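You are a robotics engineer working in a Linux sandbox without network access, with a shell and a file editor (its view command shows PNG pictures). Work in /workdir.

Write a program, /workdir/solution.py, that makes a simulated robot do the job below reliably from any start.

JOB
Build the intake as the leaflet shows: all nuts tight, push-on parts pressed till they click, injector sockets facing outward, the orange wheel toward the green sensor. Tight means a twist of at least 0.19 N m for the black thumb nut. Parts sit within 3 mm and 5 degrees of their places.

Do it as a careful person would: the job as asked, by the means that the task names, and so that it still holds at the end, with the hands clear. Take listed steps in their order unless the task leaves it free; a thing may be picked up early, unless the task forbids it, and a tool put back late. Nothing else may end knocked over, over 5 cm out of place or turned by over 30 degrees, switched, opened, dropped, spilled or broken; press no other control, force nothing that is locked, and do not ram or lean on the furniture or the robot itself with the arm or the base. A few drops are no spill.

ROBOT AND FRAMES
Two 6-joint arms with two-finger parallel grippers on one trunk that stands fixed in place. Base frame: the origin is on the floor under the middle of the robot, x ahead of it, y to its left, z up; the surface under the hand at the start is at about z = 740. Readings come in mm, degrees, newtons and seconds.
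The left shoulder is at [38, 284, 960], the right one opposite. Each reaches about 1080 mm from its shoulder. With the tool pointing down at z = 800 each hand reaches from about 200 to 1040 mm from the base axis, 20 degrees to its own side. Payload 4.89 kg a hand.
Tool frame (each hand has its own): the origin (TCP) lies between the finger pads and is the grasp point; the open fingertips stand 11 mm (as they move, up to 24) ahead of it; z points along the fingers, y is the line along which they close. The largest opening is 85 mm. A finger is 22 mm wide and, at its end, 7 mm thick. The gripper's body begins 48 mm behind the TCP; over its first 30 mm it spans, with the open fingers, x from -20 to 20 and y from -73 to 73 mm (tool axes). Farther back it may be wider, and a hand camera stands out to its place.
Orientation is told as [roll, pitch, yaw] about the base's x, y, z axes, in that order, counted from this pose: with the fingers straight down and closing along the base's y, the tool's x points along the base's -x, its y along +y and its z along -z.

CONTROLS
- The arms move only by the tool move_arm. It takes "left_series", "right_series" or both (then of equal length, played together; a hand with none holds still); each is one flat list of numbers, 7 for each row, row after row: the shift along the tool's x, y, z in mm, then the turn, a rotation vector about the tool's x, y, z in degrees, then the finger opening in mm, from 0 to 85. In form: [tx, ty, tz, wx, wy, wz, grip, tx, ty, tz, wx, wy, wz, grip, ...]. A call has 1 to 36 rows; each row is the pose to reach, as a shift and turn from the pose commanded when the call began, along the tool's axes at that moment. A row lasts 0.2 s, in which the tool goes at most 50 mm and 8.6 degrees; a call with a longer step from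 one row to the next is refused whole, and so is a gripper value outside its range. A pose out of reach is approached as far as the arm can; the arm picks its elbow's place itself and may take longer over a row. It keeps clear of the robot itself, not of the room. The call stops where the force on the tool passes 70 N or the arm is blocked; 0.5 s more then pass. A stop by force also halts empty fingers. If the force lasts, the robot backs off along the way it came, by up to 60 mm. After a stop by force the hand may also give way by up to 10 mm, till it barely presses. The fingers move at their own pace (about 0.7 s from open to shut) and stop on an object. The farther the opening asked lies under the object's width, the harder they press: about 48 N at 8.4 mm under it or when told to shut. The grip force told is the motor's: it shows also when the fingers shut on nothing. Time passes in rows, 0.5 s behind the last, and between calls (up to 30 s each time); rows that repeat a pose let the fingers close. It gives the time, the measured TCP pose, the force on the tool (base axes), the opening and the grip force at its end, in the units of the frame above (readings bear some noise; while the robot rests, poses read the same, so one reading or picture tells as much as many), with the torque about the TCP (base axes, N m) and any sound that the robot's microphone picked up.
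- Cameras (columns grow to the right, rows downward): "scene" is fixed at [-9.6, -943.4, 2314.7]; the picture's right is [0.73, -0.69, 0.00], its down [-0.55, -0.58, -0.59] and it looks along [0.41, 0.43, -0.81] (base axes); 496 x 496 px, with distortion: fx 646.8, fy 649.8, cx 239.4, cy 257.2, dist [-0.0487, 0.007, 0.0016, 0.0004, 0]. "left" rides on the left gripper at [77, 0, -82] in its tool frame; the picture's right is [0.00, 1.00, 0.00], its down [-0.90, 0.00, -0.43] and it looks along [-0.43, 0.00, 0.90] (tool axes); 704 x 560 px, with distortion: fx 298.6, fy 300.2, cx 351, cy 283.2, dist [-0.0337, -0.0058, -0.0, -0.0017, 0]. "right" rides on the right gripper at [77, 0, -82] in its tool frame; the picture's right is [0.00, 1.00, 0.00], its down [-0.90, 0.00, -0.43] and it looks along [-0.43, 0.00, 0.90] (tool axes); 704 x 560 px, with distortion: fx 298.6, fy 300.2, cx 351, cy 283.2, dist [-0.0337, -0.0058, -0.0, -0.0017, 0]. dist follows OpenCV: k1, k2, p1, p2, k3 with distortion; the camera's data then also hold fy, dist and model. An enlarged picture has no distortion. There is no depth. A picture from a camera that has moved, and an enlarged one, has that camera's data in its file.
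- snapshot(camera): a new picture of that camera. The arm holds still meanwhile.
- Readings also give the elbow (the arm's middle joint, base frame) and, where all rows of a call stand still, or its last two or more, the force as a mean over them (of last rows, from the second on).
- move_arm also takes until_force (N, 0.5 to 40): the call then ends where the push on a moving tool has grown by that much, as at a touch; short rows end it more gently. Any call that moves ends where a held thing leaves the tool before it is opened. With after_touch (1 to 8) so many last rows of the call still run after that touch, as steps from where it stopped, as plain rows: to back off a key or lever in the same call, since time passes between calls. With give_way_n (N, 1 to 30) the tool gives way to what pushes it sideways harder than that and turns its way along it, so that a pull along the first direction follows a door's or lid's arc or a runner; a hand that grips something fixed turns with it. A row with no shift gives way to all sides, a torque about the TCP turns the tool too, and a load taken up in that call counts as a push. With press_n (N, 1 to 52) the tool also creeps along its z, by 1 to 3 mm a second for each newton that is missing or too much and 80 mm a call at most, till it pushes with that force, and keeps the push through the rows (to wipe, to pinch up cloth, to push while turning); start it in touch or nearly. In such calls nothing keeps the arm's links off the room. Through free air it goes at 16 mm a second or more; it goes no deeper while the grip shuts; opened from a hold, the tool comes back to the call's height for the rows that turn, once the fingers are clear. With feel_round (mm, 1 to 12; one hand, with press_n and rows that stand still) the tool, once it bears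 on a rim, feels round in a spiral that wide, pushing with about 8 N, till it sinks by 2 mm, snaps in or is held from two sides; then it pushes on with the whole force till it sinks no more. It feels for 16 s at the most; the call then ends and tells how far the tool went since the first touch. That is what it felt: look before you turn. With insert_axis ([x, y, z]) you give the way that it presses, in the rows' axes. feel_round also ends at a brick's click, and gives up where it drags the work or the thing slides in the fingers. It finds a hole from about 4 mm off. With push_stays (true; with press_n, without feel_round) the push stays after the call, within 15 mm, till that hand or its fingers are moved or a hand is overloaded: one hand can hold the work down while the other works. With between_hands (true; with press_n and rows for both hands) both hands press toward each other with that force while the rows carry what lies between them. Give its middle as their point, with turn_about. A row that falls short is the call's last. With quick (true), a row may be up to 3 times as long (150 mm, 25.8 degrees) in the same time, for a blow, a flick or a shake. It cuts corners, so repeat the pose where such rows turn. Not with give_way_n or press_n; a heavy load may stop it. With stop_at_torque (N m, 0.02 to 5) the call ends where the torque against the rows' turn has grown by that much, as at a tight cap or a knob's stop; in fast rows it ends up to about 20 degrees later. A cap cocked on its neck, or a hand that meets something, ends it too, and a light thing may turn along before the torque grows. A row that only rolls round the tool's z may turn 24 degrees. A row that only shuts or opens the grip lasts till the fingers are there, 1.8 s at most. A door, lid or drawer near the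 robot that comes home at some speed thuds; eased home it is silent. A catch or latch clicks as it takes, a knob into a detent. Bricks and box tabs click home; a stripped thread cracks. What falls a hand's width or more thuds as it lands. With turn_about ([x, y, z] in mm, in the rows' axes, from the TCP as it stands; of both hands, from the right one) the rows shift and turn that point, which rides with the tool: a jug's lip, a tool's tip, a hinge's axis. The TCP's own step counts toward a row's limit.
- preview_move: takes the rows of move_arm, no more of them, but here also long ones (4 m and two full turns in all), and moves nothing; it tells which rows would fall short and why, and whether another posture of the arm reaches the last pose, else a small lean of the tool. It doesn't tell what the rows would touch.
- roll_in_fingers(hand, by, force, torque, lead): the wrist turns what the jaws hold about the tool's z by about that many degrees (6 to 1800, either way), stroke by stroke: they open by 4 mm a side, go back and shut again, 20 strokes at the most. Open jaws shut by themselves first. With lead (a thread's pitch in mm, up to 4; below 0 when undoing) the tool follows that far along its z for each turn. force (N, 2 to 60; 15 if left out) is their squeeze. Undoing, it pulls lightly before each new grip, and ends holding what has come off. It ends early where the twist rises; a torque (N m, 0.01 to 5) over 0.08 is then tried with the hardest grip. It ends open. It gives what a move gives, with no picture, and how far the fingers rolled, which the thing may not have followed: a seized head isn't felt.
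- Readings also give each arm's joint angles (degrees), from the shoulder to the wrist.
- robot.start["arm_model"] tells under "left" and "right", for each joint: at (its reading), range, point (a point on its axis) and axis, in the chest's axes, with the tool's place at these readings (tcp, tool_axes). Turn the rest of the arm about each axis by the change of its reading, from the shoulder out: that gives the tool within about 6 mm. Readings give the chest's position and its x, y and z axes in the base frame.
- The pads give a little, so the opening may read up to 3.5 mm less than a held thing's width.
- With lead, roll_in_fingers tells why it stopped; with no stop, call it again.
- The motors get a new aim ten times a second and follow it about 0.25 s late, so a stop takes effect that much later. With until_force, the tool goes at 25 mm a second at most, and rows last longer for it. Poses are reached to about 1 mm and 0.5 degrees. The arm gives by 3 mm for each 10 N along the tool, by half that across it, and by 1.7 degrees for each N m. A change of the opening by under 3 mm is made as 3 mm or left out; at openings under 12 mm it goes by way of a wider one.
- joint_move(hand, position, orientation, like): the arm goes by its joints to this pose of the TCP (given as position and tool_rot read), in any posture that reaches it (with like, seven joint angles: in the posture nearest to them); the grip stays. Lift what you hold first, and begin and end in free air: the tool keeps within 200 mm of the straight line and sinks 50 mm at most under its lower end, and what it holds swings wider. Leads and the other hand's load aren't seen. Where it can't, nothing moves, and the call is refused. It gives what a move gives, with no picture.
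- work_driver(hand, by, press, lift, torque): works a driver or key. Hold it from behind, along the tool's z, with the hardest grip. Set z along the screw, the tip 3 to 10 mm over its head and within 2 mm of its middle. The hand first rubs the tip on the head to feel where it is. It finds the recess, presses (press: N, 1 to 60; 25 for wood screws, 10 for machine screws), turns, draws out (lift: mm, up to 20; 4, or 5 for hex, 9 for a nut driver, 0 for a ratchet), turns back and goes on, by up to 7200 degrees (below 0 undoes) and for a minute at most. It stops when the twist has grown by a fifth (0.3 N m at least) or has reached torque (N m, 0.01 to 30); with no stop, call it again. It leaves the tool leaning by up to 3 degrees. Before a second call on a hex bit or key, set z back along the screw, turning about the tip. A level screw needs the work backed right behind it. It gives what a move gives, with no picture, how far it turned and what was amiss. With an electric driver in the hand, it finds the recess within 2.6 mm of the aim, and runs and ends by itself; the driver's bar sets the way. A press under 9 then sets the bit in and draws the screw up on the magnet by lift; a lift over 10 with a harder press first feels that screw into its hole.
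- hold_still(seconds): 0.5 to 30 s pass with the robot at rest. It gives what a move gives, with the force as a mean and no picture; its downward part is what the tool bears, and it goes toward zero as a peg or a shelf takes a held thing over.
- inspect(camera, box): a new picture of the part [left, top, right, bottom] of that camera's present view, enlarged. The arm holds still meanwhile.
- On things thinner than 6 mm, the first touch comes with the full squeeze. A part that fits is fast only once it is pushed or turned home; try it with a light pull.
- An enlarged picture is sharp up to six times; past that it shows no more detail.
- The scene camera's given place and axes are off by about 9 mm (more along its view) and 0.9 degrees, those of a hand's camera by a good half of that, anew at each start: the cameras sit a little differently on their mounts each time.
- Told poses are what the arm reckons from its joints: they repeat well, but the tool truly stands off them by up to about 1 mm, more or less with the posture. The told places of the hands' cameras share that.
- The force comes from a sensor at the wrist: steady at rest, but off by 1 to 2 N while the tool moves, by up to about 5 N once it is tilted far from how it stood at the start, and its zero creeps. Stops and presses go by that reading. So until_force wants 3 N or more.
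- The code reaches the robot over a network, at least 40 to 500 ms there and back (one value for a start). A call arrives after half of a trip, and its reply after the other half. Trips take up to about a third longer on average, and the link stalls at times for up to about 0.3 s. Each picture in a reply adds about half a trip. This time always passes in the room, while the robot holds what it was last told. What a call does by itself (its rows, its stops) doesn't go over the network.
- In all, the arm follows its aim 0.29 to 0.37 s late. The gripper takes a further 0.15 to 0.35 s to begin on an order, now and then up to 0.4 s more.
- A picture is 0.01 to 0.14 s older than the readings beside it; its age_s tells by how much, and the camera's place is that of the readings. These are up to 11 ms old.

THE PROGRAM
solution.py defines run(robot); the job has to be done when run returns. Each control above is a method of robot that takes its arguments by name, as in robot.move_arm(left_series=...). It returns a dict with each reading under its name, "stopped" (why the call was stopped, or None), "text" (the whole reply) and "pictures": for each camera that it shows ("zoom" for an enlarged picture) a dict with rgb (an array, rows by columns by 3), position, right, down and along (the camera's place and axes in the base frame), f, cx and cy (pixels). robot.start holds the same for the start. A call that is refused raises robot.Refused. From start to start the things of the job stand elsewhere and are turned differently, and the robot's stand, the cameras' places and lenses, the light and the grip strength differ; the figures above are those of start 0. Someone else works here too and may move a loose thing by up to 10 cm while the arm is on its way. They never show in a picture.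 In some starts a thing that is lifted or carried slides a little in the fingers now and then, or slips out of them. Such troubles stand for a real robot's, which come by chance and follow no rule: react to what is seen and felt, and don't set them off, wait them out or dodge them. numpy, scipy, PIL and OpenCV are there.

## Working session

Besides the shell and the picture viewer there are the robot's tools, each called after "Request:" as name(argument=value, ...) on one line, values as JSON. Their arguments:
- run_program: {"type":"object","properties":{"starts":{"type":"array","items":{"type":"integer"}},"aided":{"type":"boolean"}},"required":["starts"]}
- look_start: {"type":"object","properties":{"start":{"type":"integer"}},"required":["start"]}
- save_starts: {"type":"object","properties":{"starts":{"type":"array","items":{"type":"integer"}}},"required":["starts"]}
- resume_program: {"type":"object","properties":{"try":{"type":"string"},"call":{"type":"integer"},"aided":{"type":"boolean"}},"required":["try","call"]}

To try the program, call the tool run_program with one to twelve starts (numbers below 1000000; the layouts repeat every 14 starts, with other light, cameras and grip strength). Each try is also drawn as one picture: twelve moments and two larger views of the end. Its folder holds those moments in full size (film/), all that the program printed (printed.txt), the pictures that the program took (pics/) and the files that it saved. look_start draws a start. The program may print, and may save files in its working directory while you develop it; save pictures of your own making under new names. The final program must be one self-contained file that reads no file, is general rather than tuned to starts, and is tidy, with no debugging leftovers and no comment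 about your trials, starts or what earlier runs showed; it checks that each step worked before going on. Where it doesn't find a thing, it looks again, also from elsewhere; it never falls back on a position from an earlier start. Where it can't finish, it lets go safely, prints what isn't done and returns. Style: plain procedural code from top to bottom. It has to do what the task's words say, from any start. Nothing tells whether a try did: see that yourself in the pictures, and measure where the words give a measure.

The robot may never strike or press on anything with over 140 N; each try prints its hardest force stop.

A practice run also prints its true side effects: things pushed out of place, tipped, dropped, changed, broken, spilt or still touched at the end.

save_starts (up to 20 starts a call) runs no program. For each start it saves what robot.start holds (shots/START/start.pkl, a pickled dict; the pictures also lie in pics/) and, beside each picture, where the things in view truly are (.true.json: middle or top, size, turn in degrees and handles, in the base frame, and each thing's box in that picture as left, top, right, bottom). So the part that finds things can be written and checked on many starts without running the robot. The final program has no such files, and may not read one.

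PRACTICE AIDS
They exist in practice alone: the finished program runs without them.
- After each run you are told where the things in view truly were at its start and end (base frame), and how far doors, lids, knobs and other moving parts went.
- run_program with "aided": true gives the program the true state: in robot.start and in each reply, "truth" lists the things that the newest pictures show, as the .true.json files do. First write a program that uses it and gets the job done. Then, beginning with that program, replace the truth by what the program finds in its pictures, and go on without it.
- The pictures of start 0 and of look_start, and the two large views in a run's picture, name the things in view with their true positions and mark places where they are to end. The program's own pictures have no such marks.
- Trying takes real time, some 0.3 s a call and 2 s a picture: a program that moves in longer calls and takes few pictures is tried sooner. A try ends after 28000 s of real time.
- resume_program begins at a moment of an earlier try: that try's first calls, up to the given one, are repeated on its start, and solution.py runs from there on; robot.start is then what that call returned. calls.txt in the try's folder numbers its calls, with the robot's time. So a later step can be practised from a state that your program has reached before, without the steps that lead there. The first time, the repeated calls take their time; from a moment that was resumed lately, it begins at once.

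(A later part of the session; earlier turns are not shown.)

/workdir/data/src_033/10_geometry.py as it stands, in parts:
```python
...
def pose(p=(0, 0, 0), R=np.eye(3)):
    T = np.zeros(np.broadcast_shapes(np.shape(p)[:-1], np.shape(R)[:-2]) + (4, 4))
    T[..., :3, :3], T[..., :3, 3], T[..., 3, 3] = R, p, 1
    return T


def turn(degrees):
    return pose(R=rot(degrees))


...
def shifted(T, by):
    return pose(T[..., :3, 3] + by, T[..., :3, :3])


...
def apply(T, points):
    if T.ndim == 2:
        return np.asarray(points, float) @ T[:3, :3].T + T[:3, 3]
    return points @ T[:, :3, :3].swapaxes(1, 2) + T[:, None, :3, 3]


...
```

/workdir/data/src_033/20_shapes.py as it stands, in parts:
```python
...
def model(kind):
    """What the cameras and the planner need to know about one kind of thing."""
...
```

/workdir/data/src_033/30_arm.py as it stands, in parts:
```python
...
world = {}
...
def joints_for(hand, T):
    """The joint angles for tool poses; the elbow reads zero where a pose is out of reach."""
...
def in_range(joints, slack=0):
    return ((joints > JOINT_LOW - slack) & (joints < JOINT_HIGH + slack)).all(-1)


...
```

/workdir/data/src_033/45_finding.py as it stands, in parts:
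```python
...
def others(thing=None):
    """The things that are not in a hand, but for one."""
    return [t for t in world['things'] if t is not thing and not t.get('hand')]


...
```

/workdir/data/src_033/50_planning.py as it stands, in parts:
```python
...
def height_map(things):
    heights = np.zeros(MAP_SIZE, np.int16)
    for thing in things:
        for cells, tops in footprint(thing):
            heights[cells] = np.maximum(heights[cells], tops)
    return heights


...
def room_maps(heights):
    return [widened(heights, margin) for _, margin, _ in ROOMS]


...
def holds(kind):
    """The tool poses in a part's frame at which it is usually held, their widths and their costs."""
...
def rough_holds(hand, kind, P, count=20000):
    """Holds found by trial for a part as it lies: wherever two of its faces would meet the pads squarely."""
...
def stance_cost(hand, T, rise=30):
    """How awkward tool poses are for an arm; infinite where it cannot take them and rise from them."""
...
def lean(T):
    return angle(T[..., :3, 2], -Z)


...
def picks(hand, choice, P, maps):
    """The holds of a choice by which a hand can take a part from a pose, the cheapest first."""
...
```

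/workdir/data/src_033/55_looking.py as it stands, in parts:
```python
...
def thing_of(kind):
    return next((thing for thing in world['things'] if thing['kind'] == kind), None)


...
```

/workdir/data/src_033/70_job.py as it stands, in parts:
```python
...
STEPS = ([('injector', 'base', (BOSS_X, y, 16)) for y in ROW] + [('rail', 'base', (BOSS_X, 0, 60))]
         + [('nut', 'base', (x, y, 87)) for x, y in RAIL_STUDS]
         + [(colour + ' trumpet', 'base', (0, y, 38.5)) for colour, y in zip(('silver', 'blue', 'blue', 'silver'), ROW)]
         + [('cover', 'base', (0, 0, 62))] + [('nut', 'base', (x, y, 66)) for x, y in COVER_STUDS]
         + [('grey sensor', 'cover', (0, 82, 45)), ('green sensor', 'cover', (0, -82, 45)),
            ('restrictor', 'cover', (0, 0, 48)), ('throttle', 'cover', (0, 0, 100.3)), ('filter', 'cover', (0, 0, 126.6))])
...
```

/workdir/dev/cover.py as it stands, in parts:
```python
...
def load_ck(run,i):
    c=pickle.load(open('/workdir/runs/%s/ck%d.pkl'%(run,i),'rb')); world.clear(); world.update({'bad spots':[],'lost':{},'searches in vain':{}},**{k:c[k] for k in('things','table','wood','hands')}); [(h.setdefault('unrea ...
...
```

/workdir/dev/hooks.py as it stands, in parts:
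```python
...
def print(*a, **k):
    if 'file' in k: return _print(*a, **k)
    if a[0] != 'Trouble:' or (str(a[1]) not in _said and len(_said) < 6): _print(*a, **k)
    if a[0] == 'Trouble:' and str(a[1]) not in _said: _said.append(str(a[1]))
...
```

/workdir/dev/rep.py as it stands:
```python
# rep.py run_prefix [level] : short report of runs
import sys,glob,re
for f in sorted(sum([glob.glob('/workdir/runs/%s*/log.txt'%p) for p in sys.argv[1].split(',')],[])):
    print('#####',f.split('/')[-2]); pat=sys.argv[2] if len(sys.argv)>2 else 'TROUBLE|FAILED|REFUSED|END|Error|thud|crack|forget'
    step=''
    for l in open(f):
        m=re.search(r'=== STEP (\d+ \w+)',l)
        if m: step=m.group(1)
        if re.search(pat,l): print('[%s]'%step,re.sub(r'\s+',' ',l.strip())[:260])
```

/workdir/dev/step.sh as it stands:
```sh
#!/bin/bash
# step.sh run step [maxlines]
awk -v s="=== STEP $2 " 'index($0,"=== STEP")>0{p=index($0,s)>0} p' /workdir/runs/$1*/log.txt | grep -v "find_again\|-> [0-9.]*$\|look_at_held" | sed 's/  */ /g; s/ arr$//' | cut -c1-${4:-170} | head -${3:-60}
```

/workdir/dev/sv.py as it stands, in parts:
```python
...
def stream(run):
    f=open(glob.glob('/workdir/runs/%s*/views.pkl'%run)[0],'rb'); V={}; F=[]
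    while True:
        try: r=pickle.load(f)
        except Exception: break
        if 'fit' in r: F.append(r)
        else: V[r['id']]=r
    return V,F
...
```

```bash
cd /workdir; python dev/rep.py 033 'TROUBLE|FAILED|REFUSED|Error|thud|crack|SLIP' | cut -c1-190 | awk '{k=$0; sub(/[0-9]+ [0-9.]+ /,"",k); if(k!=p) print; p=k}' | head -60; dev/step.sh 033_start72 3 60 190
```

```text
##### 033_start64
[11 cover] 364 987.1 SLIP right at [ 572.3 -117.4 836.2] rel base [-185.7 2.9 96.7] pick ('cover', [572.0, -117.0, 811.0], 981.2) w 0.0 23.7 None ['pick_up']
[11 cover] 364 987.1 TROUBLE the cover slipped out
##### 033_start65
[14 grey] 553 1790.6 TROUBLE the grey sensor cannot be taken from where it lies
[14 grey] 661 2010.3 TROUBLE the table was not felt where it should be
##### 033_start66
[0 injector] 41 123.6 TROUBLE the injector is no longer at its place
##### 033_start67
[2 injector] 128 280.4 TROUBLE the injector is no longer at its place
##### 033_start68
##### 033_start69
[3 injector] 176 400.4 SLIP left at [778.4 188.4 787.7] rel base [-79.2 257.6 48.2] pick ('injector', [943.0, 1.0, 765.0], 384.6) w 25.6 2.2 None ['put_down']
[3 injector] 176 400.4 TROUBLE the injector slipped out
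[4 rail] 237 528.8 SLIP right at [716.7 -92.9 804.8] rel base [-140.8 -23.8 65.2] pick ('rail', [717.0, -93.0, 780.0], 522.4) w 0.0 42.8 None ['pick_up']
[4 rail] 237 528.8 TROUBLE the rail slipped out
[4 rail] 256 575.0 SLIP right at [719.9 -74.3 871.5] rel base [-137.6 -5.2 131.9] pick ('rail', [720.0, -74.0, 780.0], 566.7) w 0.0 46.5 None ['insert', 'line_up']
[4 rail] 256 575.0 TROUBLE the rail slipped out
[4 rail] 277 641.7 SLIP right at [740.9 -79.5 903.3] rel base [-116.6 -10.4 163.7] pick ('rail', [718.0, -75.0, 780.0], 631.0) w 0.0 46.9 None ['insert', 'line_up']
[4 rail] 277 641.7 TROUBLE the rail slipped out
[9 blue] 434 1299.1 SLIP right at [ 948.9 -146.1 826.4] rel base [ 91.5 -77. 86.8] pick ('blue trumpet', [949.0, -146.0, 802.0], 1292.4) w 37.2 0.1 None ['pick_up']
[9 blue] 434 1299.1 TROUBLE the blue trumpet slipped out
##### 033_start70
[5 nut] 228 478.9 SLIP left at [723.4 69.1 852.1] rel base [-84.5 239.9 112.6] pick ('nut', [601.0, 318.0, 768.0], 468.7) w 0.0 43.9 None ['insert', 'line_up']
[5 nut] 228 478.9 TROUBLE the nut slipped out
[13 nut] 535 1464.1 TROUBLE the nut cannot be taken from where it lies
[14 grey] 696 1955.5 SLIP right at [ 581.1 -415. 886.9] rel base [-227. -244.6 147.6] pick ('grey sensor', [581.0, -415.0, 763.0], 1946.9) w 0.0 37.4 None ['put_down']
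[14 grey] 696 1955.5 TROUBLE the grey sensor slipped out
[18 filter] 886 2305.5 SLIP right at [ 885.4 -425.6 907.2] rel base [ 77.3 -255.2 167.9] pick ('filter', [879.0, -569.0, 801.0], 2296.6) w 38.8 0.1 None ['insert', 'line_up']
[18 filter] 886 2305.5 TROUBLE the filter slipped out
[18 filter] 898 2325.7 TROUBLE the filter is not where it seemed to be
##### 033_start71
##### 033_start72
[3 injector] 180 386.8 SLIP left at [913.3 -10.4 845.2] rel base [ 5.9 159.3 105.3] pick ('injector', [1016.0, 220.0, 768.0], 376.8) w 0.0 49.7 None ['hand_over']
[3 injector] 180 386.8 TROUBLE the injector slipped out
[3 injector] 191 420.0 TROUBLE the injector cannot be taken from where it lies
[3 injector] 221 457.5 FAILED ('injector', 'base', (-78, -96, 16))
##### 033_start73
[5 nut] 220 450.5 SLIP left at [547.9 238.9 809.1] rel base [-209.8 358.5 69.9] pick ('nut', [492.0, 286.0, 768.0], 443.1) w 0.0 42.1 None ['insert', 'line_up']
[5 nut] 220 450.5 TROUBLE the nut slipped out
[13 nut] 439 1261.1 SLIP right at [690.5 135.6 838.3] rel base [-67. 255.2 99. ] pick ('nut', [690.0, 135.0, 768.0], 1253.8) w 0.0 40.7 None ['insert', 'line_up']
[13 nut] 439 1261.1 TROUBLE the nut slipped out
 150 325.4 === STEP 3 injector cpu 74
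 150 325.4 route_for injector[1008. -22. 749.]
 150 325.4 -> leg[left w27 (2.5, 1.2, 3) last=False cost19.0]
 151 329.4 examine injector[1008. -22. 749.] leg[left w27 (2.5, 1.2, 3) last=False cost19.0]
 156 341.8 search injector [156] 10 1.47(0.87)@1009,-22,748/91 1.47(0.87)@1009,-22,748/91 1.46(0.87)@1009,-22,748/91 1.46(0.86)@1009,-22,748/91 1.45(0.88)@1010,-22,748/90
 156 341.8 fit injector v [156] q0.87 [ 0.7 -0.4 0. ] [-0.2 -0.3 0.1]
 156 341.8 fit injector v [156] q0.88 [ 0.1 -0. 0. ] [ 0. -0. 0.]
 156 341.8 -> True
 156 341.8 route_for injector[1010. -22. 748.]
 156 341.8 -> leg[left w28 (2.5, 1.2, 3) last=False cost17.5]
 156 341.8 come_over injector[1010. -22. 748.] leg[left w28 (2.5, 1.2, 3) last=False cost17.5]
 159 348.6 fit injector v [159] q0.86 [0.5 0. 0. ] [-0. -0. -0.]
 159 348.6 pick_up injector[1011. -22. 748.] leg[left w28 (2.5, 1.2, 3) last=False cost17.5]
 159 348.6 grasp left injector[1011. -22. 748.] [1002.1 -15.4 768.9]l35 27.95
 161 353.2 grip 0 -> 27.2 force 61.6
 162 354.7 put_down left [1014. 219.9 748.5]l90 6
 165 358.7 fit injector v [165] q0.79 [ 0. -0.1 -0.3] [ 0. -0.3 2.5]
 165 358.7 fit injector v [165] q0.80 [ 0.3 -0.1 -0.7] [-0. -0.2 2.5]
 165 358.7 fit injector v [165] q0.49 [ 0. -0.1 0.1] [-2.2 0. 1.5]
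 165 358.7 fit injector v [165] q0.78 [-0. 0.1 -0. ] [-0. 0. 0.]
 170 369.1 route_for injector[1040. 225. 748.]
 170 369.1 -> leg[left w17 (6, 4, 0) last=True H cost6.1]
 171 371.6 examine injector[1040. 225. 748.] leg[left w17 (6, 4, 0) last=True H cost6.1]
 174 373.2 search injector [174] 8 1.47(0.86)@1039,225,748/90 1.46(0.86)@1039,225,748/90 1.46(0.86)@1040,225,748/90 1.44(0.86)@1040,225,748/90 1.40(0.85)@1039,225,748/90
 174 373.2 fit injector v [174] q0.86 [0.6 0. 0. ] [-0.4 -0.3 -0. ]
 174 373.2 fit injector v [174] q0.86 [-0. 0. 0.] [ 0.1 -0. -0. ]
 174 373.2 -> True
 174 373.2 route_for injector[1040. 225. 748.]
 174 373.2 -> leg[left w17 (6, 4, 0) last=True H cost6.1]
 174 373.2 come_over injector[1040. 225. 748.] leg[left w17 (6, 4, 0) last=True H cost6.1]
 176 376.8 fit injector v [176] q0.86 [ 0.1 -0.1 0. ] [0. 0. 0.]
 176 376.8 pick_up injector[1040. 225. 748.] leg[left w17 (6, 4, 0) last=True H cost6.1]
 176 376.8 grasp left injector[1040. 225. 748.] [1015.9 220.2 768.2]l20 17.00
 178 381.4 grip 0 -> 16.8 force 61.4
 179 383.0 hand_over left leg[right w17 None last=None cost2.1]
 180 386.8 REPLY move_arm {'stopped': 'stopped in row 16 (left hand): the held thing left the tool; the commanded pose is now the measured one'}
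 180 386.8 SLIP left at [913.3 -10.4 845.2] rel base [ 5.9 159.3 105.3] pick ('injector', [1016.0, 220.0, 768.0], 376.8) w 0.0 49.7 None ['hand_over']
 180 386.8 TROUBLE the injector slipped out
 180 386.8 lose injector[944. -15. 844.]
 181 389.3 === STEP 3 injector cpu 81
 181 389.3 look_for injector
 188 413.3 search injector [185, 188] 3 0.93(0.51)@1053,-0,750/97 0.81(0.35)@1055,2,752/109 0.74(0.38)@1059,3,751/76
 188 413.3 route_for injector[1053. -0. 750.]
 188 413.3 examine injector[1053. -0. 750.] None
 191 420.0 search injector [191] 8 1.39(0.82)@1056,-1,748/90 1.37(0.84)@1056,-1,748/90 1.29(0.82)@1056,-1,748/90 1.23(0.84)@1055,-1,748/90 0.91(0.37)@1055,9,749/94
 191 420.0 fit injector v [191] q0.82 [-0.1 -0. 0. ] [-0. 0.1 -0. ]
 191 420.0 fit injector v [191] q0.82 [-0. 0. 0.] [ 0. 0.1 -0. ]
 191 420.0 -> True
 191 420.0 route_for injector[1056. -1. 748.]
 191 420.0 TROUBLE the injector cannot be taken from where it lies
 191 420.0 === STEP 3 injector cpu 84
 191 420.0 route_for injector[1056. -1. 748.]
 191 420.0 examine injector[1056. -1. 748.] None
 194 423.6 search injector [194] 9 1.38(0.82)@1056,-1,748/90 1.37(0.81)@1056,-1,748/90 1.35(0.83)@1056,-1,748/90 1.35(0.85)@1055,-1,748/90 0.95(0.38)@1055,9,749/94
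 194 423.6 fit injector v [194] q0.82 [-0. 0. 0.] [-0. -0. 0.]
 194 423.6 fit injector v [194] q0.81 [0. 0. 0.] [-0. 0. 0.]
 194 423.6 -> True
 194 423.6 route_for injector[1056. -1. 748.]
 194 423.6 TROUBLE the injector cannot be taken from where it lies
 194 423.6 === STEP 3 injector cpu 87
```

```bash
cd /workdir; cat > dev/t_far.py <<'P'
exec(open('/workdir/dev/cover.py').read().split("if __name__")[0])
exec(open('/workdir/dev/sv.py').read().split("if __name__")[0].split('\n',2)[2])
load_ck('033_start72',3); V,F=stream('033_start72'); i=max(V); world['things']=V[i]['things']
thing=[t for t in world['things'] if t['kind']=='injector' and t['loose']][0]
P=thing['pose']; print(P, thing_of('leaflet')['pose'])
maps=room_maps(height_map(others(thing)))
for h in world['hands']:
    G,w,c=holds('injector'); T=P@G; j=joints_for(h,T)
    print(h['name'],'usual in range',in_range(j).sum(),'stance',np.isfinite(stance_cost(h,T)).sum(), 'rough',len(rough_holds(h,'injector',P)[0])-1)
    # best reach of a fingertip
    turns=Rotation.random(60000).as_matrix(); turns=turns[turns[:,2,2]<-0.3]
    for name,pt in (('centre',model('injector')['centre']),('z0',[0,0,3]),('z52',[0,0,49])):
        T=pose(apply(P,pt),turns)@pose(-20*Z); j=joints_for(h,T); k=j[:,2].argmax(); print('  ',name,apply(P,pt),'n',in_range(j).sum(),'best elbow',j[k],'lean',lean(T[k]), T[k,:3,2])
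P
python dev/t_far.py; python dev/sv.py 033_start72 185k 190k
```

```text
[[  -0.99    0.14   -0.03 1051.37]
 [  -0.03    0.01    1.    -27.22]
 [   0.14    0.99   -0.    748.91]
 [   0.      0.      0.      1.  ]] [[   1.      0.03    0.   1065.24]
 [  -0.03    1.     -0.   -169.43]
 [  -0.      0.      1.    740.13]
 [   0.      0.      0.      1.  ]]
left usual in range 54 stance 54 rough 15
   centre [1055.68   -1.08  748.15] n 408 best elbow [  13.24   94.25   14.82  166.94   79.47 -145.71] lean 58.474497724567314 [ 0.77 -0.37 -0.52]
   z0 [1051.28  -24.22  748.91] n 0 best elbow [ 14.73  97.59   7.58 163.11  80.44 131.22] lean 58.439202296465204 [ 0.77 -0.37 -0.52]
   z52 [1049.88   21.76  748.84] n 1537 best elbow [  12.1    88.85   26.03  172.22   79.46 -100.62] lean 57.95888544426382 [ 0.77 -0.35 -0.53]
right usual in range 98 stance 98 rough 25
   centre [1055.68   -1.08  748.15] n 482 best elbow [ 13.07  93.61  15.7  166.48  79.25 148.19] lean 57.82145887506545 [ 0.76  0.37 -0.53]
   z0 [1051.28  -24.22  748.91] n 1527 best elbow [ 12.03  88.97  25.8  172.23  79.8   70.58] lean 58.029769306814515 [ 0.77  0.35 -0.53]
   z52 [1049.88   21.76  748.84] n 196 best elbow [ 14.45  95.57  11.41 164.19  79.71 -10.98] lean 57.806961924916116 [ 0.76  0.38 -0.53]
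```

View /workdir/v/a.png

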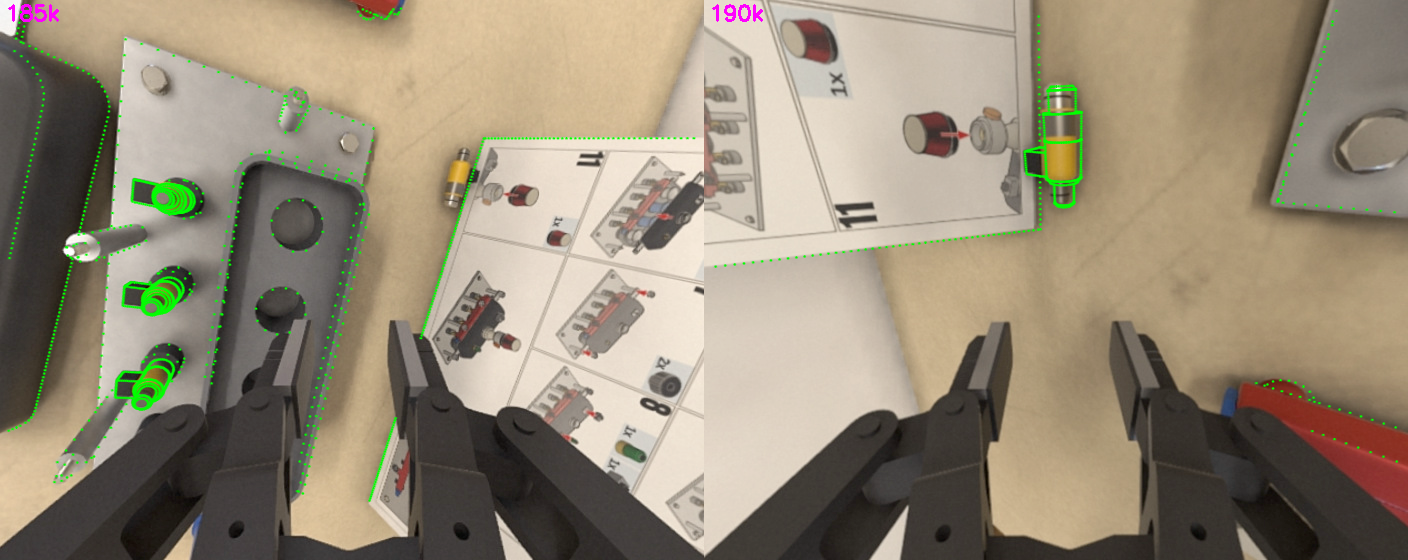

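```bash
cd /workdir; cat >> dev/t_far.py <<'P'
for name,known in (('all',others(thing)),('no leaflet',[t for t in others(thing) if t['kind']!='leaflet']),('no base',[t for t in others(thing) if t['kind']!='base']),('none',[])):
    maps=room_maps(height_map(known))
    for h in world['hands']:
        a=picks(h,holds('injector'),P,maps); r=rough_holds(h,'injector',P); b=picks(h,r,P,maps)
        print(name,h['name'],len(a),len(b),[(int(p['width']),int(lean(P@p['hold']))) for p in (a+b)[:4]])
P
python dev/t_far.py | tail -8; dev/step.sh 033_start65 14 400 170 | grep -v "fit \|->\|grip\|route_for" | head -50
```

```text
all left 0 0 []
all right 0 0 []
no leaflet left 0 0 []
no leaflet right 0 0 []
no base left 0 0 []
no base right 0 0 []
none left 0 0 []
none right 0 0 []
 464 1610.5 === STEP 14 grey sensor cpu 112
 465 1614.3 examine grey sensor[ 763. -505. 750.] leg[right w28 (6, 4, 0) last=False cost3.8]
 468 1617.9 search grey sensor [468] 5 1.56(0.77)@763,-504,750/89 1.49(0.69)@763,-504,750/92 0.99(0.42)@761,-503,750/90 0.97(0.47)@760,-500,754/91 0.55(0.32)@759,-509,754
 468 1617.9 come_over grey sensor[ 762. -504. 750.] leg[right w28 (6, 4, 0) last=False cost3.8]
 470 1622.7 pick_up grey sensor[ 762. -504. 750.] leg[right w28 (6, 4, 0) last=False cost3.8]
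 470 1622.7 grasp right grey sensor[ 762. -504. 750.] [ 765.9 -504. 768.2]l2 28
 473 1630.0 put_down right [ 802.1 -368.2 750. ]l90 6
 482 1647.8 examine grey sensor[ 790. -365. 750.] leg[right w28 (4, 2.5, 1) last=False cost11.1]
 485 1651.6 search grey sensor [485] 6 1.47(0.68)@794,-367,750/91 1.46(0.66)@795,-366,750/91 1.19(0.54)@801,-368,750/90 1.07(0.50)@790,-361,754/90 0.95(0.47)@788,-369,754
 485 1651.6 come_over grey sensor[ 794. -367. 750.] leg[right w28 (6, 4, 0) last=False cost3.9]
 488 1660.1 pick_up grey sensor[ 791. -365. 750.] leg[right w28 (6, 4, 0) last=False cost3.9]
 488 1660.1 grasp right grey sensor[ 791. -365. 750.] [ 793.6 -366. 768.1]l2 28
 491 1667.5 put_down right [ 802.1 -368.2 750. ]l90 6
 500 1683.8 examine grey sensor[ 791. -365. 750.] leg[right w28 (4, 2.5, 1) last=False cost11.2]
 503 1687.6 search grey sensor [503] 5 1.49(0.68)@795,-366,750/91 1.48(0.67)@795,-366,750/91 1.44(0.65)@795,-366,750/91 1.22(0.60)@800,-369,750/89 1.05(0.49)@790,-361,754
 503 1687.6 come_over grey sensor[ 795. -366. 750.] leg[right w28 (6, 4, 0) last=False cost3.9]
 506 1696.5 pick_up grey sensor[ 797. -367. 750.] leg[right w28 (6, 4, 0) last=False cost3.9]
 506 1696.5 grasp right grey sensor[ 797. -367. 750.] [ 799.2 -368. 768.1]l2 28
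 509 1703.9 put_down right [ 802.1 -368.2 750. ]l90 6
 518 1720.5 examine grey sensor[ 790. -365. 750.] leg[right w28 (4, 2.5, 1) last=False cost11.1]
 521 1724.3 search grey sensor [521] 6 1.47(0.67)@794,-367,750/91 1.47(0.67)@794,-367,750/92 1.14(0.53)@800,-367,750/90 0.91(0.42)@781,-367,754/91 0.83(0.37)@785,-368,754
 521 1724.3 come_over grey sensor[ 794. -366. 750.] leg[right w28 (6, 4, 0) last=False cost3.9]
 524 1732.8 pick_up grey sensor[ 796. -367. 750.] leg[right w28 (6, 4, 0) last=False cost3.9]
 524 1732.8 grasp right grey sensor[ 796. -367. 750.] [ 797.8 -367.7 768.2]l2 28
 527 1740.1 put_down right [ 802.1 -368.2 750. ]l90 6
 536 1757.2 examine grey sensor[ 790. -365. 750.] leg[right w28 (4, 2.5, 1) last=False cost11.1]
 539 1760.8 search grey sensor [539] 5 1.48(0.68)@795,-367,750/91 1.47(0.68)@795,-366,750/91 1.21(0.58)@800,-367,750/90 1.00(0.40)@796,-364,750/90 0.93(0.37)@784,-360,754
 539 1760.8 come_over grey sensor[ 794. -367. 750.] leg[right w28 (6, 4, 0) last=False cost3.9]
 542 1769.3 pick_up grey sensor[ 791. -365. 750.] leg[right w28 (6, 4, 0) last=False cost3.9]
 542 1769.3 grasp right grey sensor[ 791. -365. 750.] [ 793.4 -365.8 768.1]l2 28
 545 1776.9 put_down right [ 802.1 -368.2 750. ]l90 6
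 553 1790.6 TROUBLE the grey sensor cannot be taken from where it lies
 553 1790.6 === STEP 14 grey sensor cpu 123
 554 1793.2 examine grey sensor[ 790. -365. 750.] leg[right w28 (4, 2.5, 1) last=False cost11.1]
 557 1797.0 search grey sensor [557] 6 1.47(0.69)@795,-366,750/91 1.46(0.66)@794,-367,750/91 1.22(0.60)@799,-369,750/90 1.06(0.50)@790,-361,754/90 0.95(0.48)@787,-368,754
 557 1797.0 come_over grey sensor[ 794. -366. 750.] leg[right w28 (6, 4, 0) last=False cost3.9]
 560 1805.5 pick_up grey sensor[ 791. -365. 750.] leg[right w28 (6, 4, 0) last=False cost3.9]
 560 1805.5 grasp right grey sensor[ 791. -365. 750.] [ 793.4 -365.4 768. ]l2 28
 563 1812.6 put_down right [ 802.1 -368.2 750. ]l90 6
 572 1828.6 examine grey sensor[ 790. -365. 750.] leg[right w28 (4, 2.5, 1) last=False cost11.1]
 575 1832.2 search grey sensor [575] 6 1.48(0.70)@794,-367,750/91 1.48(0.68)@794,-367,750/91 1.19(0.51)@800,-367,750/90 0.98(0.43)@792,-361,754/90 0.94(0.47)@786,-368,754
 575 1832.2 come_over grey sensor[ 794. -367. 750.] leg[right w28 (6, 4, 0) last=False cost3.9]
 578 1840.9 pick_up grey sensor[ 796. -367. 750.] leg[right w28 (6, 4, 0) last=False cost3.9]
 578 1840.9 grasp right grey sensor[ 796. -367. 750.] [ 798. -367.7 768.2]l2 28
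 581 1848.4 put_down right [ 802.1 -368.2 750. ]l90 6
 590 1864.7 examine grey sensor[ 790. -365. 750.] leg[right w28 (4, 2.5, 1) last=False cost11.1]
 593 1868.2 search grey sensor [593] 6 1.49(0.71)@795,-367,750/91 1.47(0.68)@795,-366,750/91 1.23(0.60)@800,-369,750/89 1.04(0.48)@790,-361,754/90 0.98(0.51)@787,-368,754
 593 1868.2 come_over grey sensor[ 795. -367. 750.] leg[right w28 (6, 4, 0) last=False cost3.9]
 596 1877.1 pick_up grey sensor[ 791. -365. 750.] leg[right w28 (6, 4, 0) last=False cost3.9]
 596 1877.1 grasp right grey sensor[ 791. -365. 750.] [ 793.7 -365.5 768.1]l2 28
```

```bash
cd /workdir; python dev/sv.py 033_start65 485 488 506 485r 488r 506r; dev/step.sh 033_start65 14 600 150 | awk '$1>=482 && $1<=491 || $1>=645 && $1<=690' | grep -v "grip\|route_for\|-> True" | head -60
```

```text
 482 1647.8 examine grey sensor[ 790. -365. 750.] leg[right w28 (4, 2.5, 1) last=False cost11.1]
 485 1651.6 search grey sensor [485] 6 1.47(0.68)@794,-367,750/91 1.46(0.66)@795,-366,750/91 1.19(0.54)@801,-368,750/90 1.07(0.50)@790,-361,754/90 0.9
 485 1651.6 fit grey sensor v [485] q0.69 [-0.1 0. 0. ] [-0.1 -0.4 0. ]
 485 1651.6 fit grey sensor v [485] q0.69 [-0.1 0. 0. ] [-0.1 -0.2 -0.1]
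 485 1651.6 -> leg[right w28 (6, 4, 0) last=False cost3.9]
 485 1651.6 come_over grey sensor[ 794. -367. 750.] leg[right w28 (6, 4, 0) last=False cost3.9]
 488 1660.1 fit grey sensor v [488] q0.71 [-3.1 1.5 -0. ] [-0. 0. 0.6]
 488 1660.1 pick_up grey sensor[ 791. -365. 750.] leg[right w28 (6, 4, 0) last=False cost3.9]
 488 1660.1 grasp right grey sensor[ 791. -365. 750.] [ 793.6 -366. 768.1]l2 28
 491 1667.5 put_down right [ 802.1 -368.2 750. ]l90 6
 647 1975.8 search grey sensor [647] 7 1.49(0.68)@794,-365,750/91 1.49(0.68)@794,-365,750/91 1.46(0.67)@794,-366,750/91 1.06(0.51)@790,-360,754/90 1.0
 647 1975.8 fit grey sensor v [647] q0.69 [-0.1 0. 0. ] [-0.1 -0.4 -0. ]
 647 1975.8 fit grey sensor v [647] q0.69 [-0.1 0. 0. ] [-0. -0.3 0. ]
 647 1975.8 -> leg[right w28 (6, 4, 0) last=False cost10.2]
 647 1975.8 come_over grey sensor[ 794. -365. 750.] leg[right w28 (6, 4, 0) last=False cost10.2]
 650 1985.0 fit grey sensor v [650] q0.64 [0.5 0.1 0. ] [ 0. -0. 0.]
 650 1985.0 pick_up grey sensor[ 795. -365. 750.] leg[right w28 (6, 4, 0) last=False cost10.2]
 650 1985.0 grasp right grey sensor[ 795. -365. 750.] [ 776.9 -360. 764.7]l45 28.41
 653 1992.4 put_down right [ 790. -365. 740.]l180 6
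 657 1999.9 fit grey sensor v [657] q0.74 [-0.3 -0.2 -0.8] [ 0.1 0.6 -0.3]
 657 1999.9 fit grey sensor v [657] q0.83 [ 0.5 -0.2 -2.9] [ 0.5 6.9 -0.5]
 661 2010.3 TROUBLE the table was not felt where it should be
 661 2010.3 lay_aside right
 661 2010.3 put_down right [ 790. -265. 740.]l180 5
 664 2014.2 fit grey sensor v [664] q0.77 [ 0.1 -0.1 -0.1] [ 0.1 0.2 -0.3]
 664 2014.2 fit grey sensor v [664] q0.78 [ 3. -0. -3.7] [ 0.3 0.9 -0.3]
 669 2026.9 === STEP 14 grey sensor cpu 137
 669 2026.9 -> leg[right w28 (6, 4, 0) last=True cost10.2]
 670 2028.9 examine grey sensor[ 790. -265. 753.] leg[right w28 (6, 4, 0) last=True cost10.2]
 674 2037.6 search grey sensor [674] 6 1.59(0.77)@793,-262,753/0 1.58(0.76)@793,-262,753/0 1.31(0.53)@794,-260,750/90 1.07(0.45)@790,-260,753/0 1.04(0
 674 2037.6 fit grey sensor v [674] q0.77 [-0. -0. 0.] [-0. 0. 0.]
 674 2037.6 fit grey sensor v [674] q0.77 [-0. -0. 0.] [-0. 0. 0.]
 674 2037.6 -> leg[right w28 (6, 4, 0) last=True cost10.3]
 674 2037.6 come_over grey sensor[ 793. -262. 753.] leg[right w28 (6, 4, 0) last=True cost10.3]
 676 2041.9 fit grey sensor v [676] q0.72 [ 0. -0.3 0. ] [-0. -0. 0.]
 676 2041.9 pick_up grey sensor[ 793. -262. 753.] leg[right w28 (6, 4, 0) last=True cost10.3]
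 676 2041.9 grasp right grey sensor[ 793. -262. 753.] [ 789.6 -265.5 766.8]l15 28
 679 2049.5 insert right cover[856. 30. 832.] [ 0. 82. 45.]l180 6
 679 2049.5 line_up right cover[856. 30. 832.] [ 0. 82. 45.]l180 True
 682 2057.8 fit grey sensor v [682] q0.72 [ 0.6 -0. -0.3] [-0. -0. 0.]
 682 2057.8 fit grey sensor v [682] q0.73 [ 1.3 -0. -1.8] [-0. -1.5 -0. ]
 683 2057.8 fit cover v [683, 682] q0.55 [1.5 0.3 0.5] [-0.2 -0.6 0.1]
 683 2057.8 press right [854.4 112.2 875.2]l15 42
```

View /workdir/v/a.png

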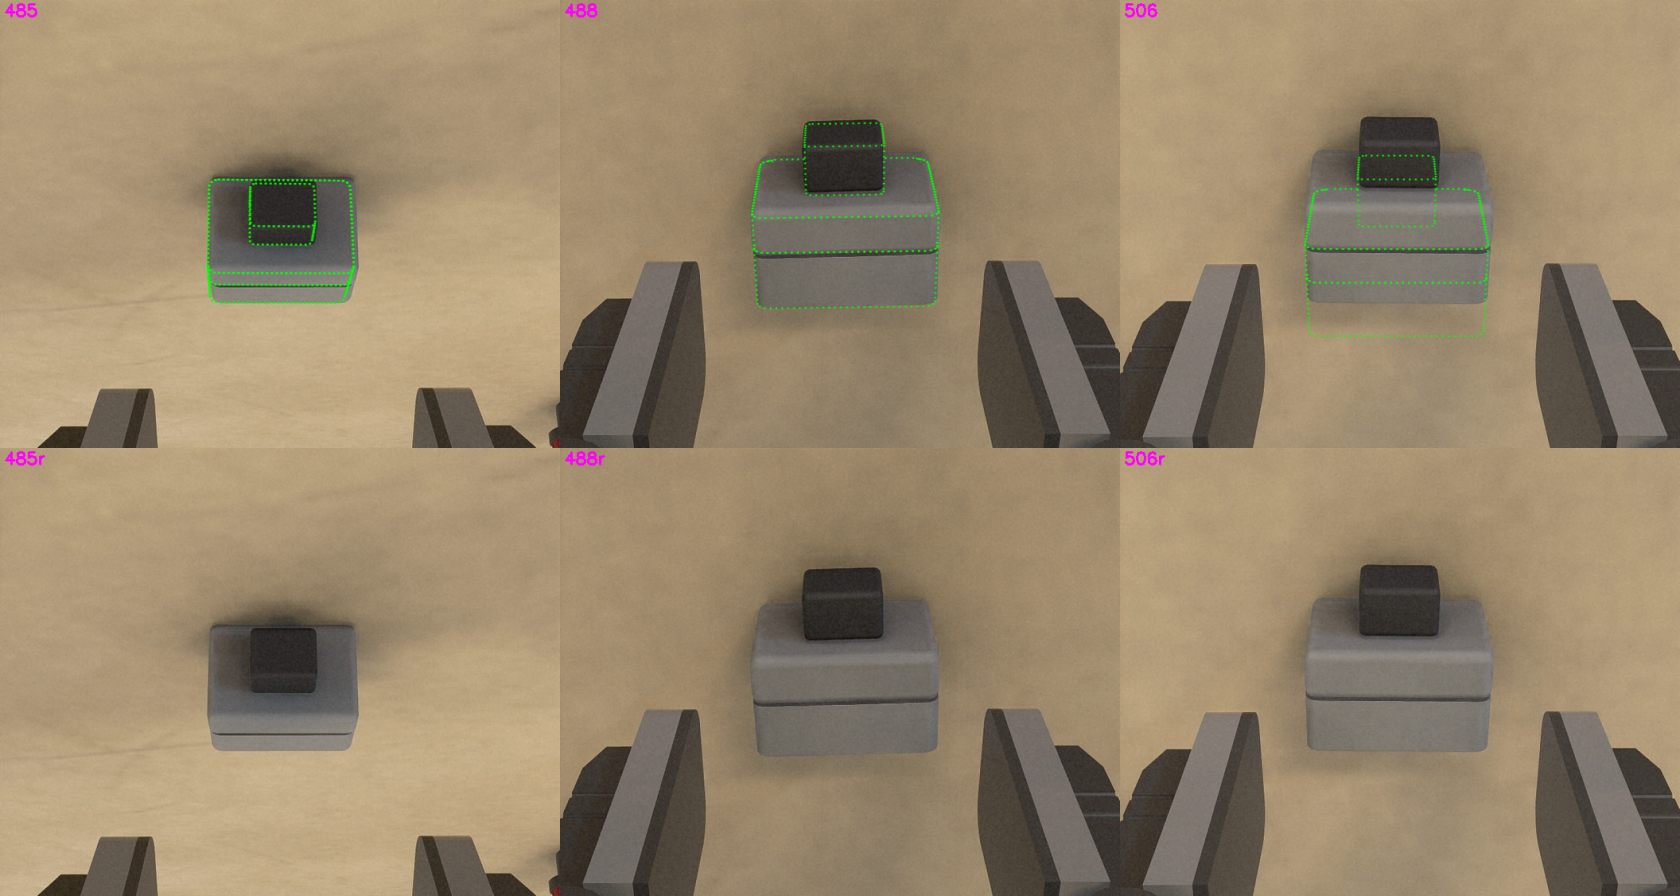

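```bash
cd /workdir; dev/step.sh 033_start70 13 600 150 | grep -v "fit \|grip\|route_for\|-> True\| \. " | head -34; echo; dev/step.sh 033_start70 18 600 190 | awk '$1>=886 && $1<=915' | grep -v "fit \|grip\|route_for\|-> True" | head -24
```

```text
 450 1298.0 === STEP 13 nut cpu 133
 450 1298.0 -> leg[left w23 (6, 4, 0) last=False cost11.7]
 451 1301.1 examine nut[850. 88. 752.] leg[left w23 (6, 4, 0) last=False cost11.7]
 454 1303.8 search nut [454] 10 1.35(0.67)@847,90,752/90 1.28(0.53)@846,89,752/90 1.20(0.59)@850,88,752/90 1.19(0.58)@850,88,752/90 1.17(0.40)@855,92,
 454 1303.8 -> leg[left w23 (6, 4, 0) last=False cost4.4]
 454 1303.8 come_over nut[847. 90. 752.] leg[left w23 (6, 4, 0) last=False cost4.4]
 456 1313.4 pick_up nut[846. 89. 752.] leg[left w23 (6, 4, 0) last=False cost4.4]
 456 1313.4 grasp left nut[846. 89. 752.] [847.4 87.1 769.8]l1 23.20
 459 1319.9 put_down left [732.5 80. 751.6]l90 6
 467 1333.2 -> leg[left w23 (6, 4, 0) last=False cost4.0]
 468 1338.6 examine nut[740. 80. 752.] leg[left w23 (6, 4, 0) last=False cost4.0]
 471 1340.1 search nut [471] 10 1.51(0.70)@740,80,752/89 1.49(0.70)@740,80,752/89 1.49(0.69)@740,80,752/90 1.18(0.47)@741,80,748/0 1.16(0.37)@745,81,7
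 471 1340.1 -> leg[left w23 (6, 4, 0) last=False cost4.0]
 471 1340.1 come_over nut[740. 80. 752.] leg[left w23 (6, 4, 0) last=False cost4.0]
 473 1347.3 pick_up nut[740. 80. 752.] leg[left w23 (6, 4, 0) last=False cost4.0]
 473 1347.3 grasp left nut[740. 80. 752.] [741.9 80.3 769.8]l1 23.20
 476 1353.8 put_down left [732.5 80. 751.6]l90 6
 484 1366.0 -> leg[left w23 (6, 4, 0) last=False cost4.0]
 485 1371.4 examine nut[740. 80. 752.] leg[left w23 (6, 4, 0) last=False cost4.0]
 488 1372.9 search nut [488] 10 1.50(0.70)@740,80,752/90 1.50(0.70)@740,80,752/90 1.19(0.36)@744,81,752/90 1.15(0.44)@746,80,748/180 1.12(0.43)@740,80
 488 1372.9 -> leg[left w23 (6, 4, 0) last=False cost4.0]
 488 1372.9 come_over nut[740. 80. 752.] leg[left w23 (6, 4, 0) last=False cost4.0]
 490 1379.9 pick_up nut[740. 80. 752.] leg[left w23 (6, 4, 0) last=False cost4.0]
 490 1379.9 grasp left nut[740. 80. 752.] [741.6 79.9 769.8]l1 23.20
 493 1386.3 put_down left [732.5 80. 751.6]l90 6
 501 1398.4 -> leg[left w23 (6, 4, 0) last=False cost4.0]
 502 1403.8 examine nut[740. 80. 752.] leg[left w23 (6, 4, 0) last=False cost4.0]
 505 1405.2 search nut [505] 10 1.50(0.70)@739,80,752/89 1.50(0.70)@739,80,752/89 1.34(0.55)@743,80,752/90 1.20(0.48)@740,80,748/0 1.16(0.43)@745,80,7
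 505 1405.2 -> leg[left w23 (6, 4, 0) last=False cost4.0]
 505 1405.2 come_over nut[739. 80. 752.] leg[left w23 (6, 4, 0) last=False cost4.0]
 507 1412.6 pick_up nut[739. 80. 752.] leg[left w23 (6, 4, 0) last=False cost4.0]
 507 1412.6 grasp left nut[739. 80. 752.] [740.7 80.1 769.8]l1 23.20
 510 1419.1 put_down left [732.5 80. 751.6]l90 6
 518 1431.3 -> leg[left w23 (6, 4, 0) last=False cost4.0]

 886 2305.5 REPLY move_arm {'stopped': 'stopped in row 9 (right hand): the held thing left the tool; the commanded pose is now the measured one'}
 886 2305.5 SLIP right at [ 885.4 -425.6 907.2] rel base [ 77.3 -255.2 167.9] pick ('filter', [879.0, -569.0, 801.0], 2296.6) w 38.8 0.1 None ['insert', 'line_up']
 886 2305.5 TROUBLE the filter slipped out
 886 2305.5 lose filter[ 886. -426. 873.]
 887 2307.4 === STEP 18 filter cpu 286
 887 2307.4 look_for filter
 891 2315.3 search filter [889, 891] 4 1.18(0.50)@810,-417,767/97 0.97(0.30)@812,-418,767/98 0.95(0.30)@812,-418,767/98 -0.63(0.30)@984,-352,767/180
 891 2315.3 -> leg[right w48 (6, 4, 0) last=False cost10.6]
 892 2319.0 examine filter[ 810. -417. 767.] leg[right w48 (6, 4, 0) last=False cost10.6]
 895 2321.9 search filter [895] 1 0.61(0.75)@811,-417,767/97
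 898 2325.7 search filter [895, 898] 1 0.78(0.66)@811,-417,767/97
 898 2325.7 -> False
 898 2325.7 lose filter[ 810. -417. 767.]
 898 2325.7 TROUBLE the filter is not where it seemed to be
 898 2325.7 === STEP 18 filter cpu 288
 898 2325.7 look_for filter
 902 2334.4 search filter [900, 902] 4 1.06(0.54)@811,-418,767/96 1.06(0.54)@811,-418,767/96 0.54(0.25)@817,-419,767/98 -0.80(0.27)@987,-294,767/99
 902 2334.4 -> leg[right w48 (6, 4, 0) last=False cost10.6]
 902 2334.4 examine filter[ 811. -418. 767.] leg[right w48 (6, 4, 0) last=False cost10.6]
 906 2343.0 search filter [906] 3 0.94(0.68)@810,-417,767/97 0.91(0.65)@810,-416,767/97 0.66(0.37)@810,-417,767/98
 906 2343.0 -> leg[right w48 (6, 4, 0) last=False cost10.6]
 906 2343.0 come_over filter[ 810. -417. 767.] leg[right w48 (6, 4, 0) last=False cost10.6]
 909 2352.7 pick_up filter[ 811. -417. 767.] leg[right w48 (6, 4, 0) last=False cost10.6]
 909 2352.7 grasp right filter[ 811. -417. 767.] [ 791.9 -441.2 772.3]l44 48.00
```

```bash
cd /workdir; cat > dev/t_cyc.py <<'P'
exec(open('/workdir/dev/cover.py').read().split("if __name__")[0])
exec(open('/workdir/dev/sv.py').read().split("if __name__")[0].split('\n',2)[2])
for run,step,i in (('033_start70',13,473),('033_start65',14,488)):
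    load_ck(run,step); V,F=stream(run); world['things']=V[i]['things']; kind=STEPS[step][0]
    thing=[t for t in world['things'] if t['kind']==kind and t['loose']][0]; P=thing['pose']; print(P[:3])
    maps=room_maps(height_map(others(thing)))
    lev=P@turn(np.degrees(np.arctan2(-P[2,1],-P[2,0]))*Z) if kind=='nut' else P
    for Q in (P,lev,shifted(P,[-4,2,0])):
        print(Q[2,:3],[[(int(lean(Q@p['hold'])),int(lean(p['hold'])),p['pick_room'][2]) for p in picks(h,holds(kind),Q,maps) if lean(p['hold'])<63][:5] for h in world['hands']])
P
python dev/t_cyc.py; python dev/sv.py 033_start70 895r 898r 906r
```

```text
[[  0.02  -0.02   1.   732.94]
 [  0.     1.     0.02  80.15]
 [ -1.     0.     0.02 751.53]]
[-1.    0.    0.02] [[(29, 59, 0), (29, 59, 0), (29, 59, 0), (29, 59, 0), (29, 59, 0)], []]
[-1.    0.    0.02] [[(29, 59, 0), (29, 59, 0), (29, 59, 0), (29, 59, 0), (29, 59, 0)], []]
[-1.    0.    0.02] [[(29, 59, 0), (29, 59, 0), (29, 59, 0), (29, 59, 0), (29, 59, 0)], []]
[[   0.03   -0.29   -0.96  806.23]
 [  -0.02   -0.96    0.29 -370.59]
 [  -1.      0.01   -0.03  750.58]]
[-1.    0.01 -0.03] [[], [(31, 59, 0), (39, 52, 0), (31, 59, 0), (39, 52, 0), (31, 59, 0)]]
[-1.    0.01 -0.03] [[], [(31, 59, 0), (39, 52, 0), (31, 59, 0), (39, 52, 0), (31, 59, 0)]]
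[-1.    0.01 -0.03] [[], [(31, 59, 0), (31, 59, 0), (39, 52, 1), (39, 52, 1), (31, 59, 0)]]
```

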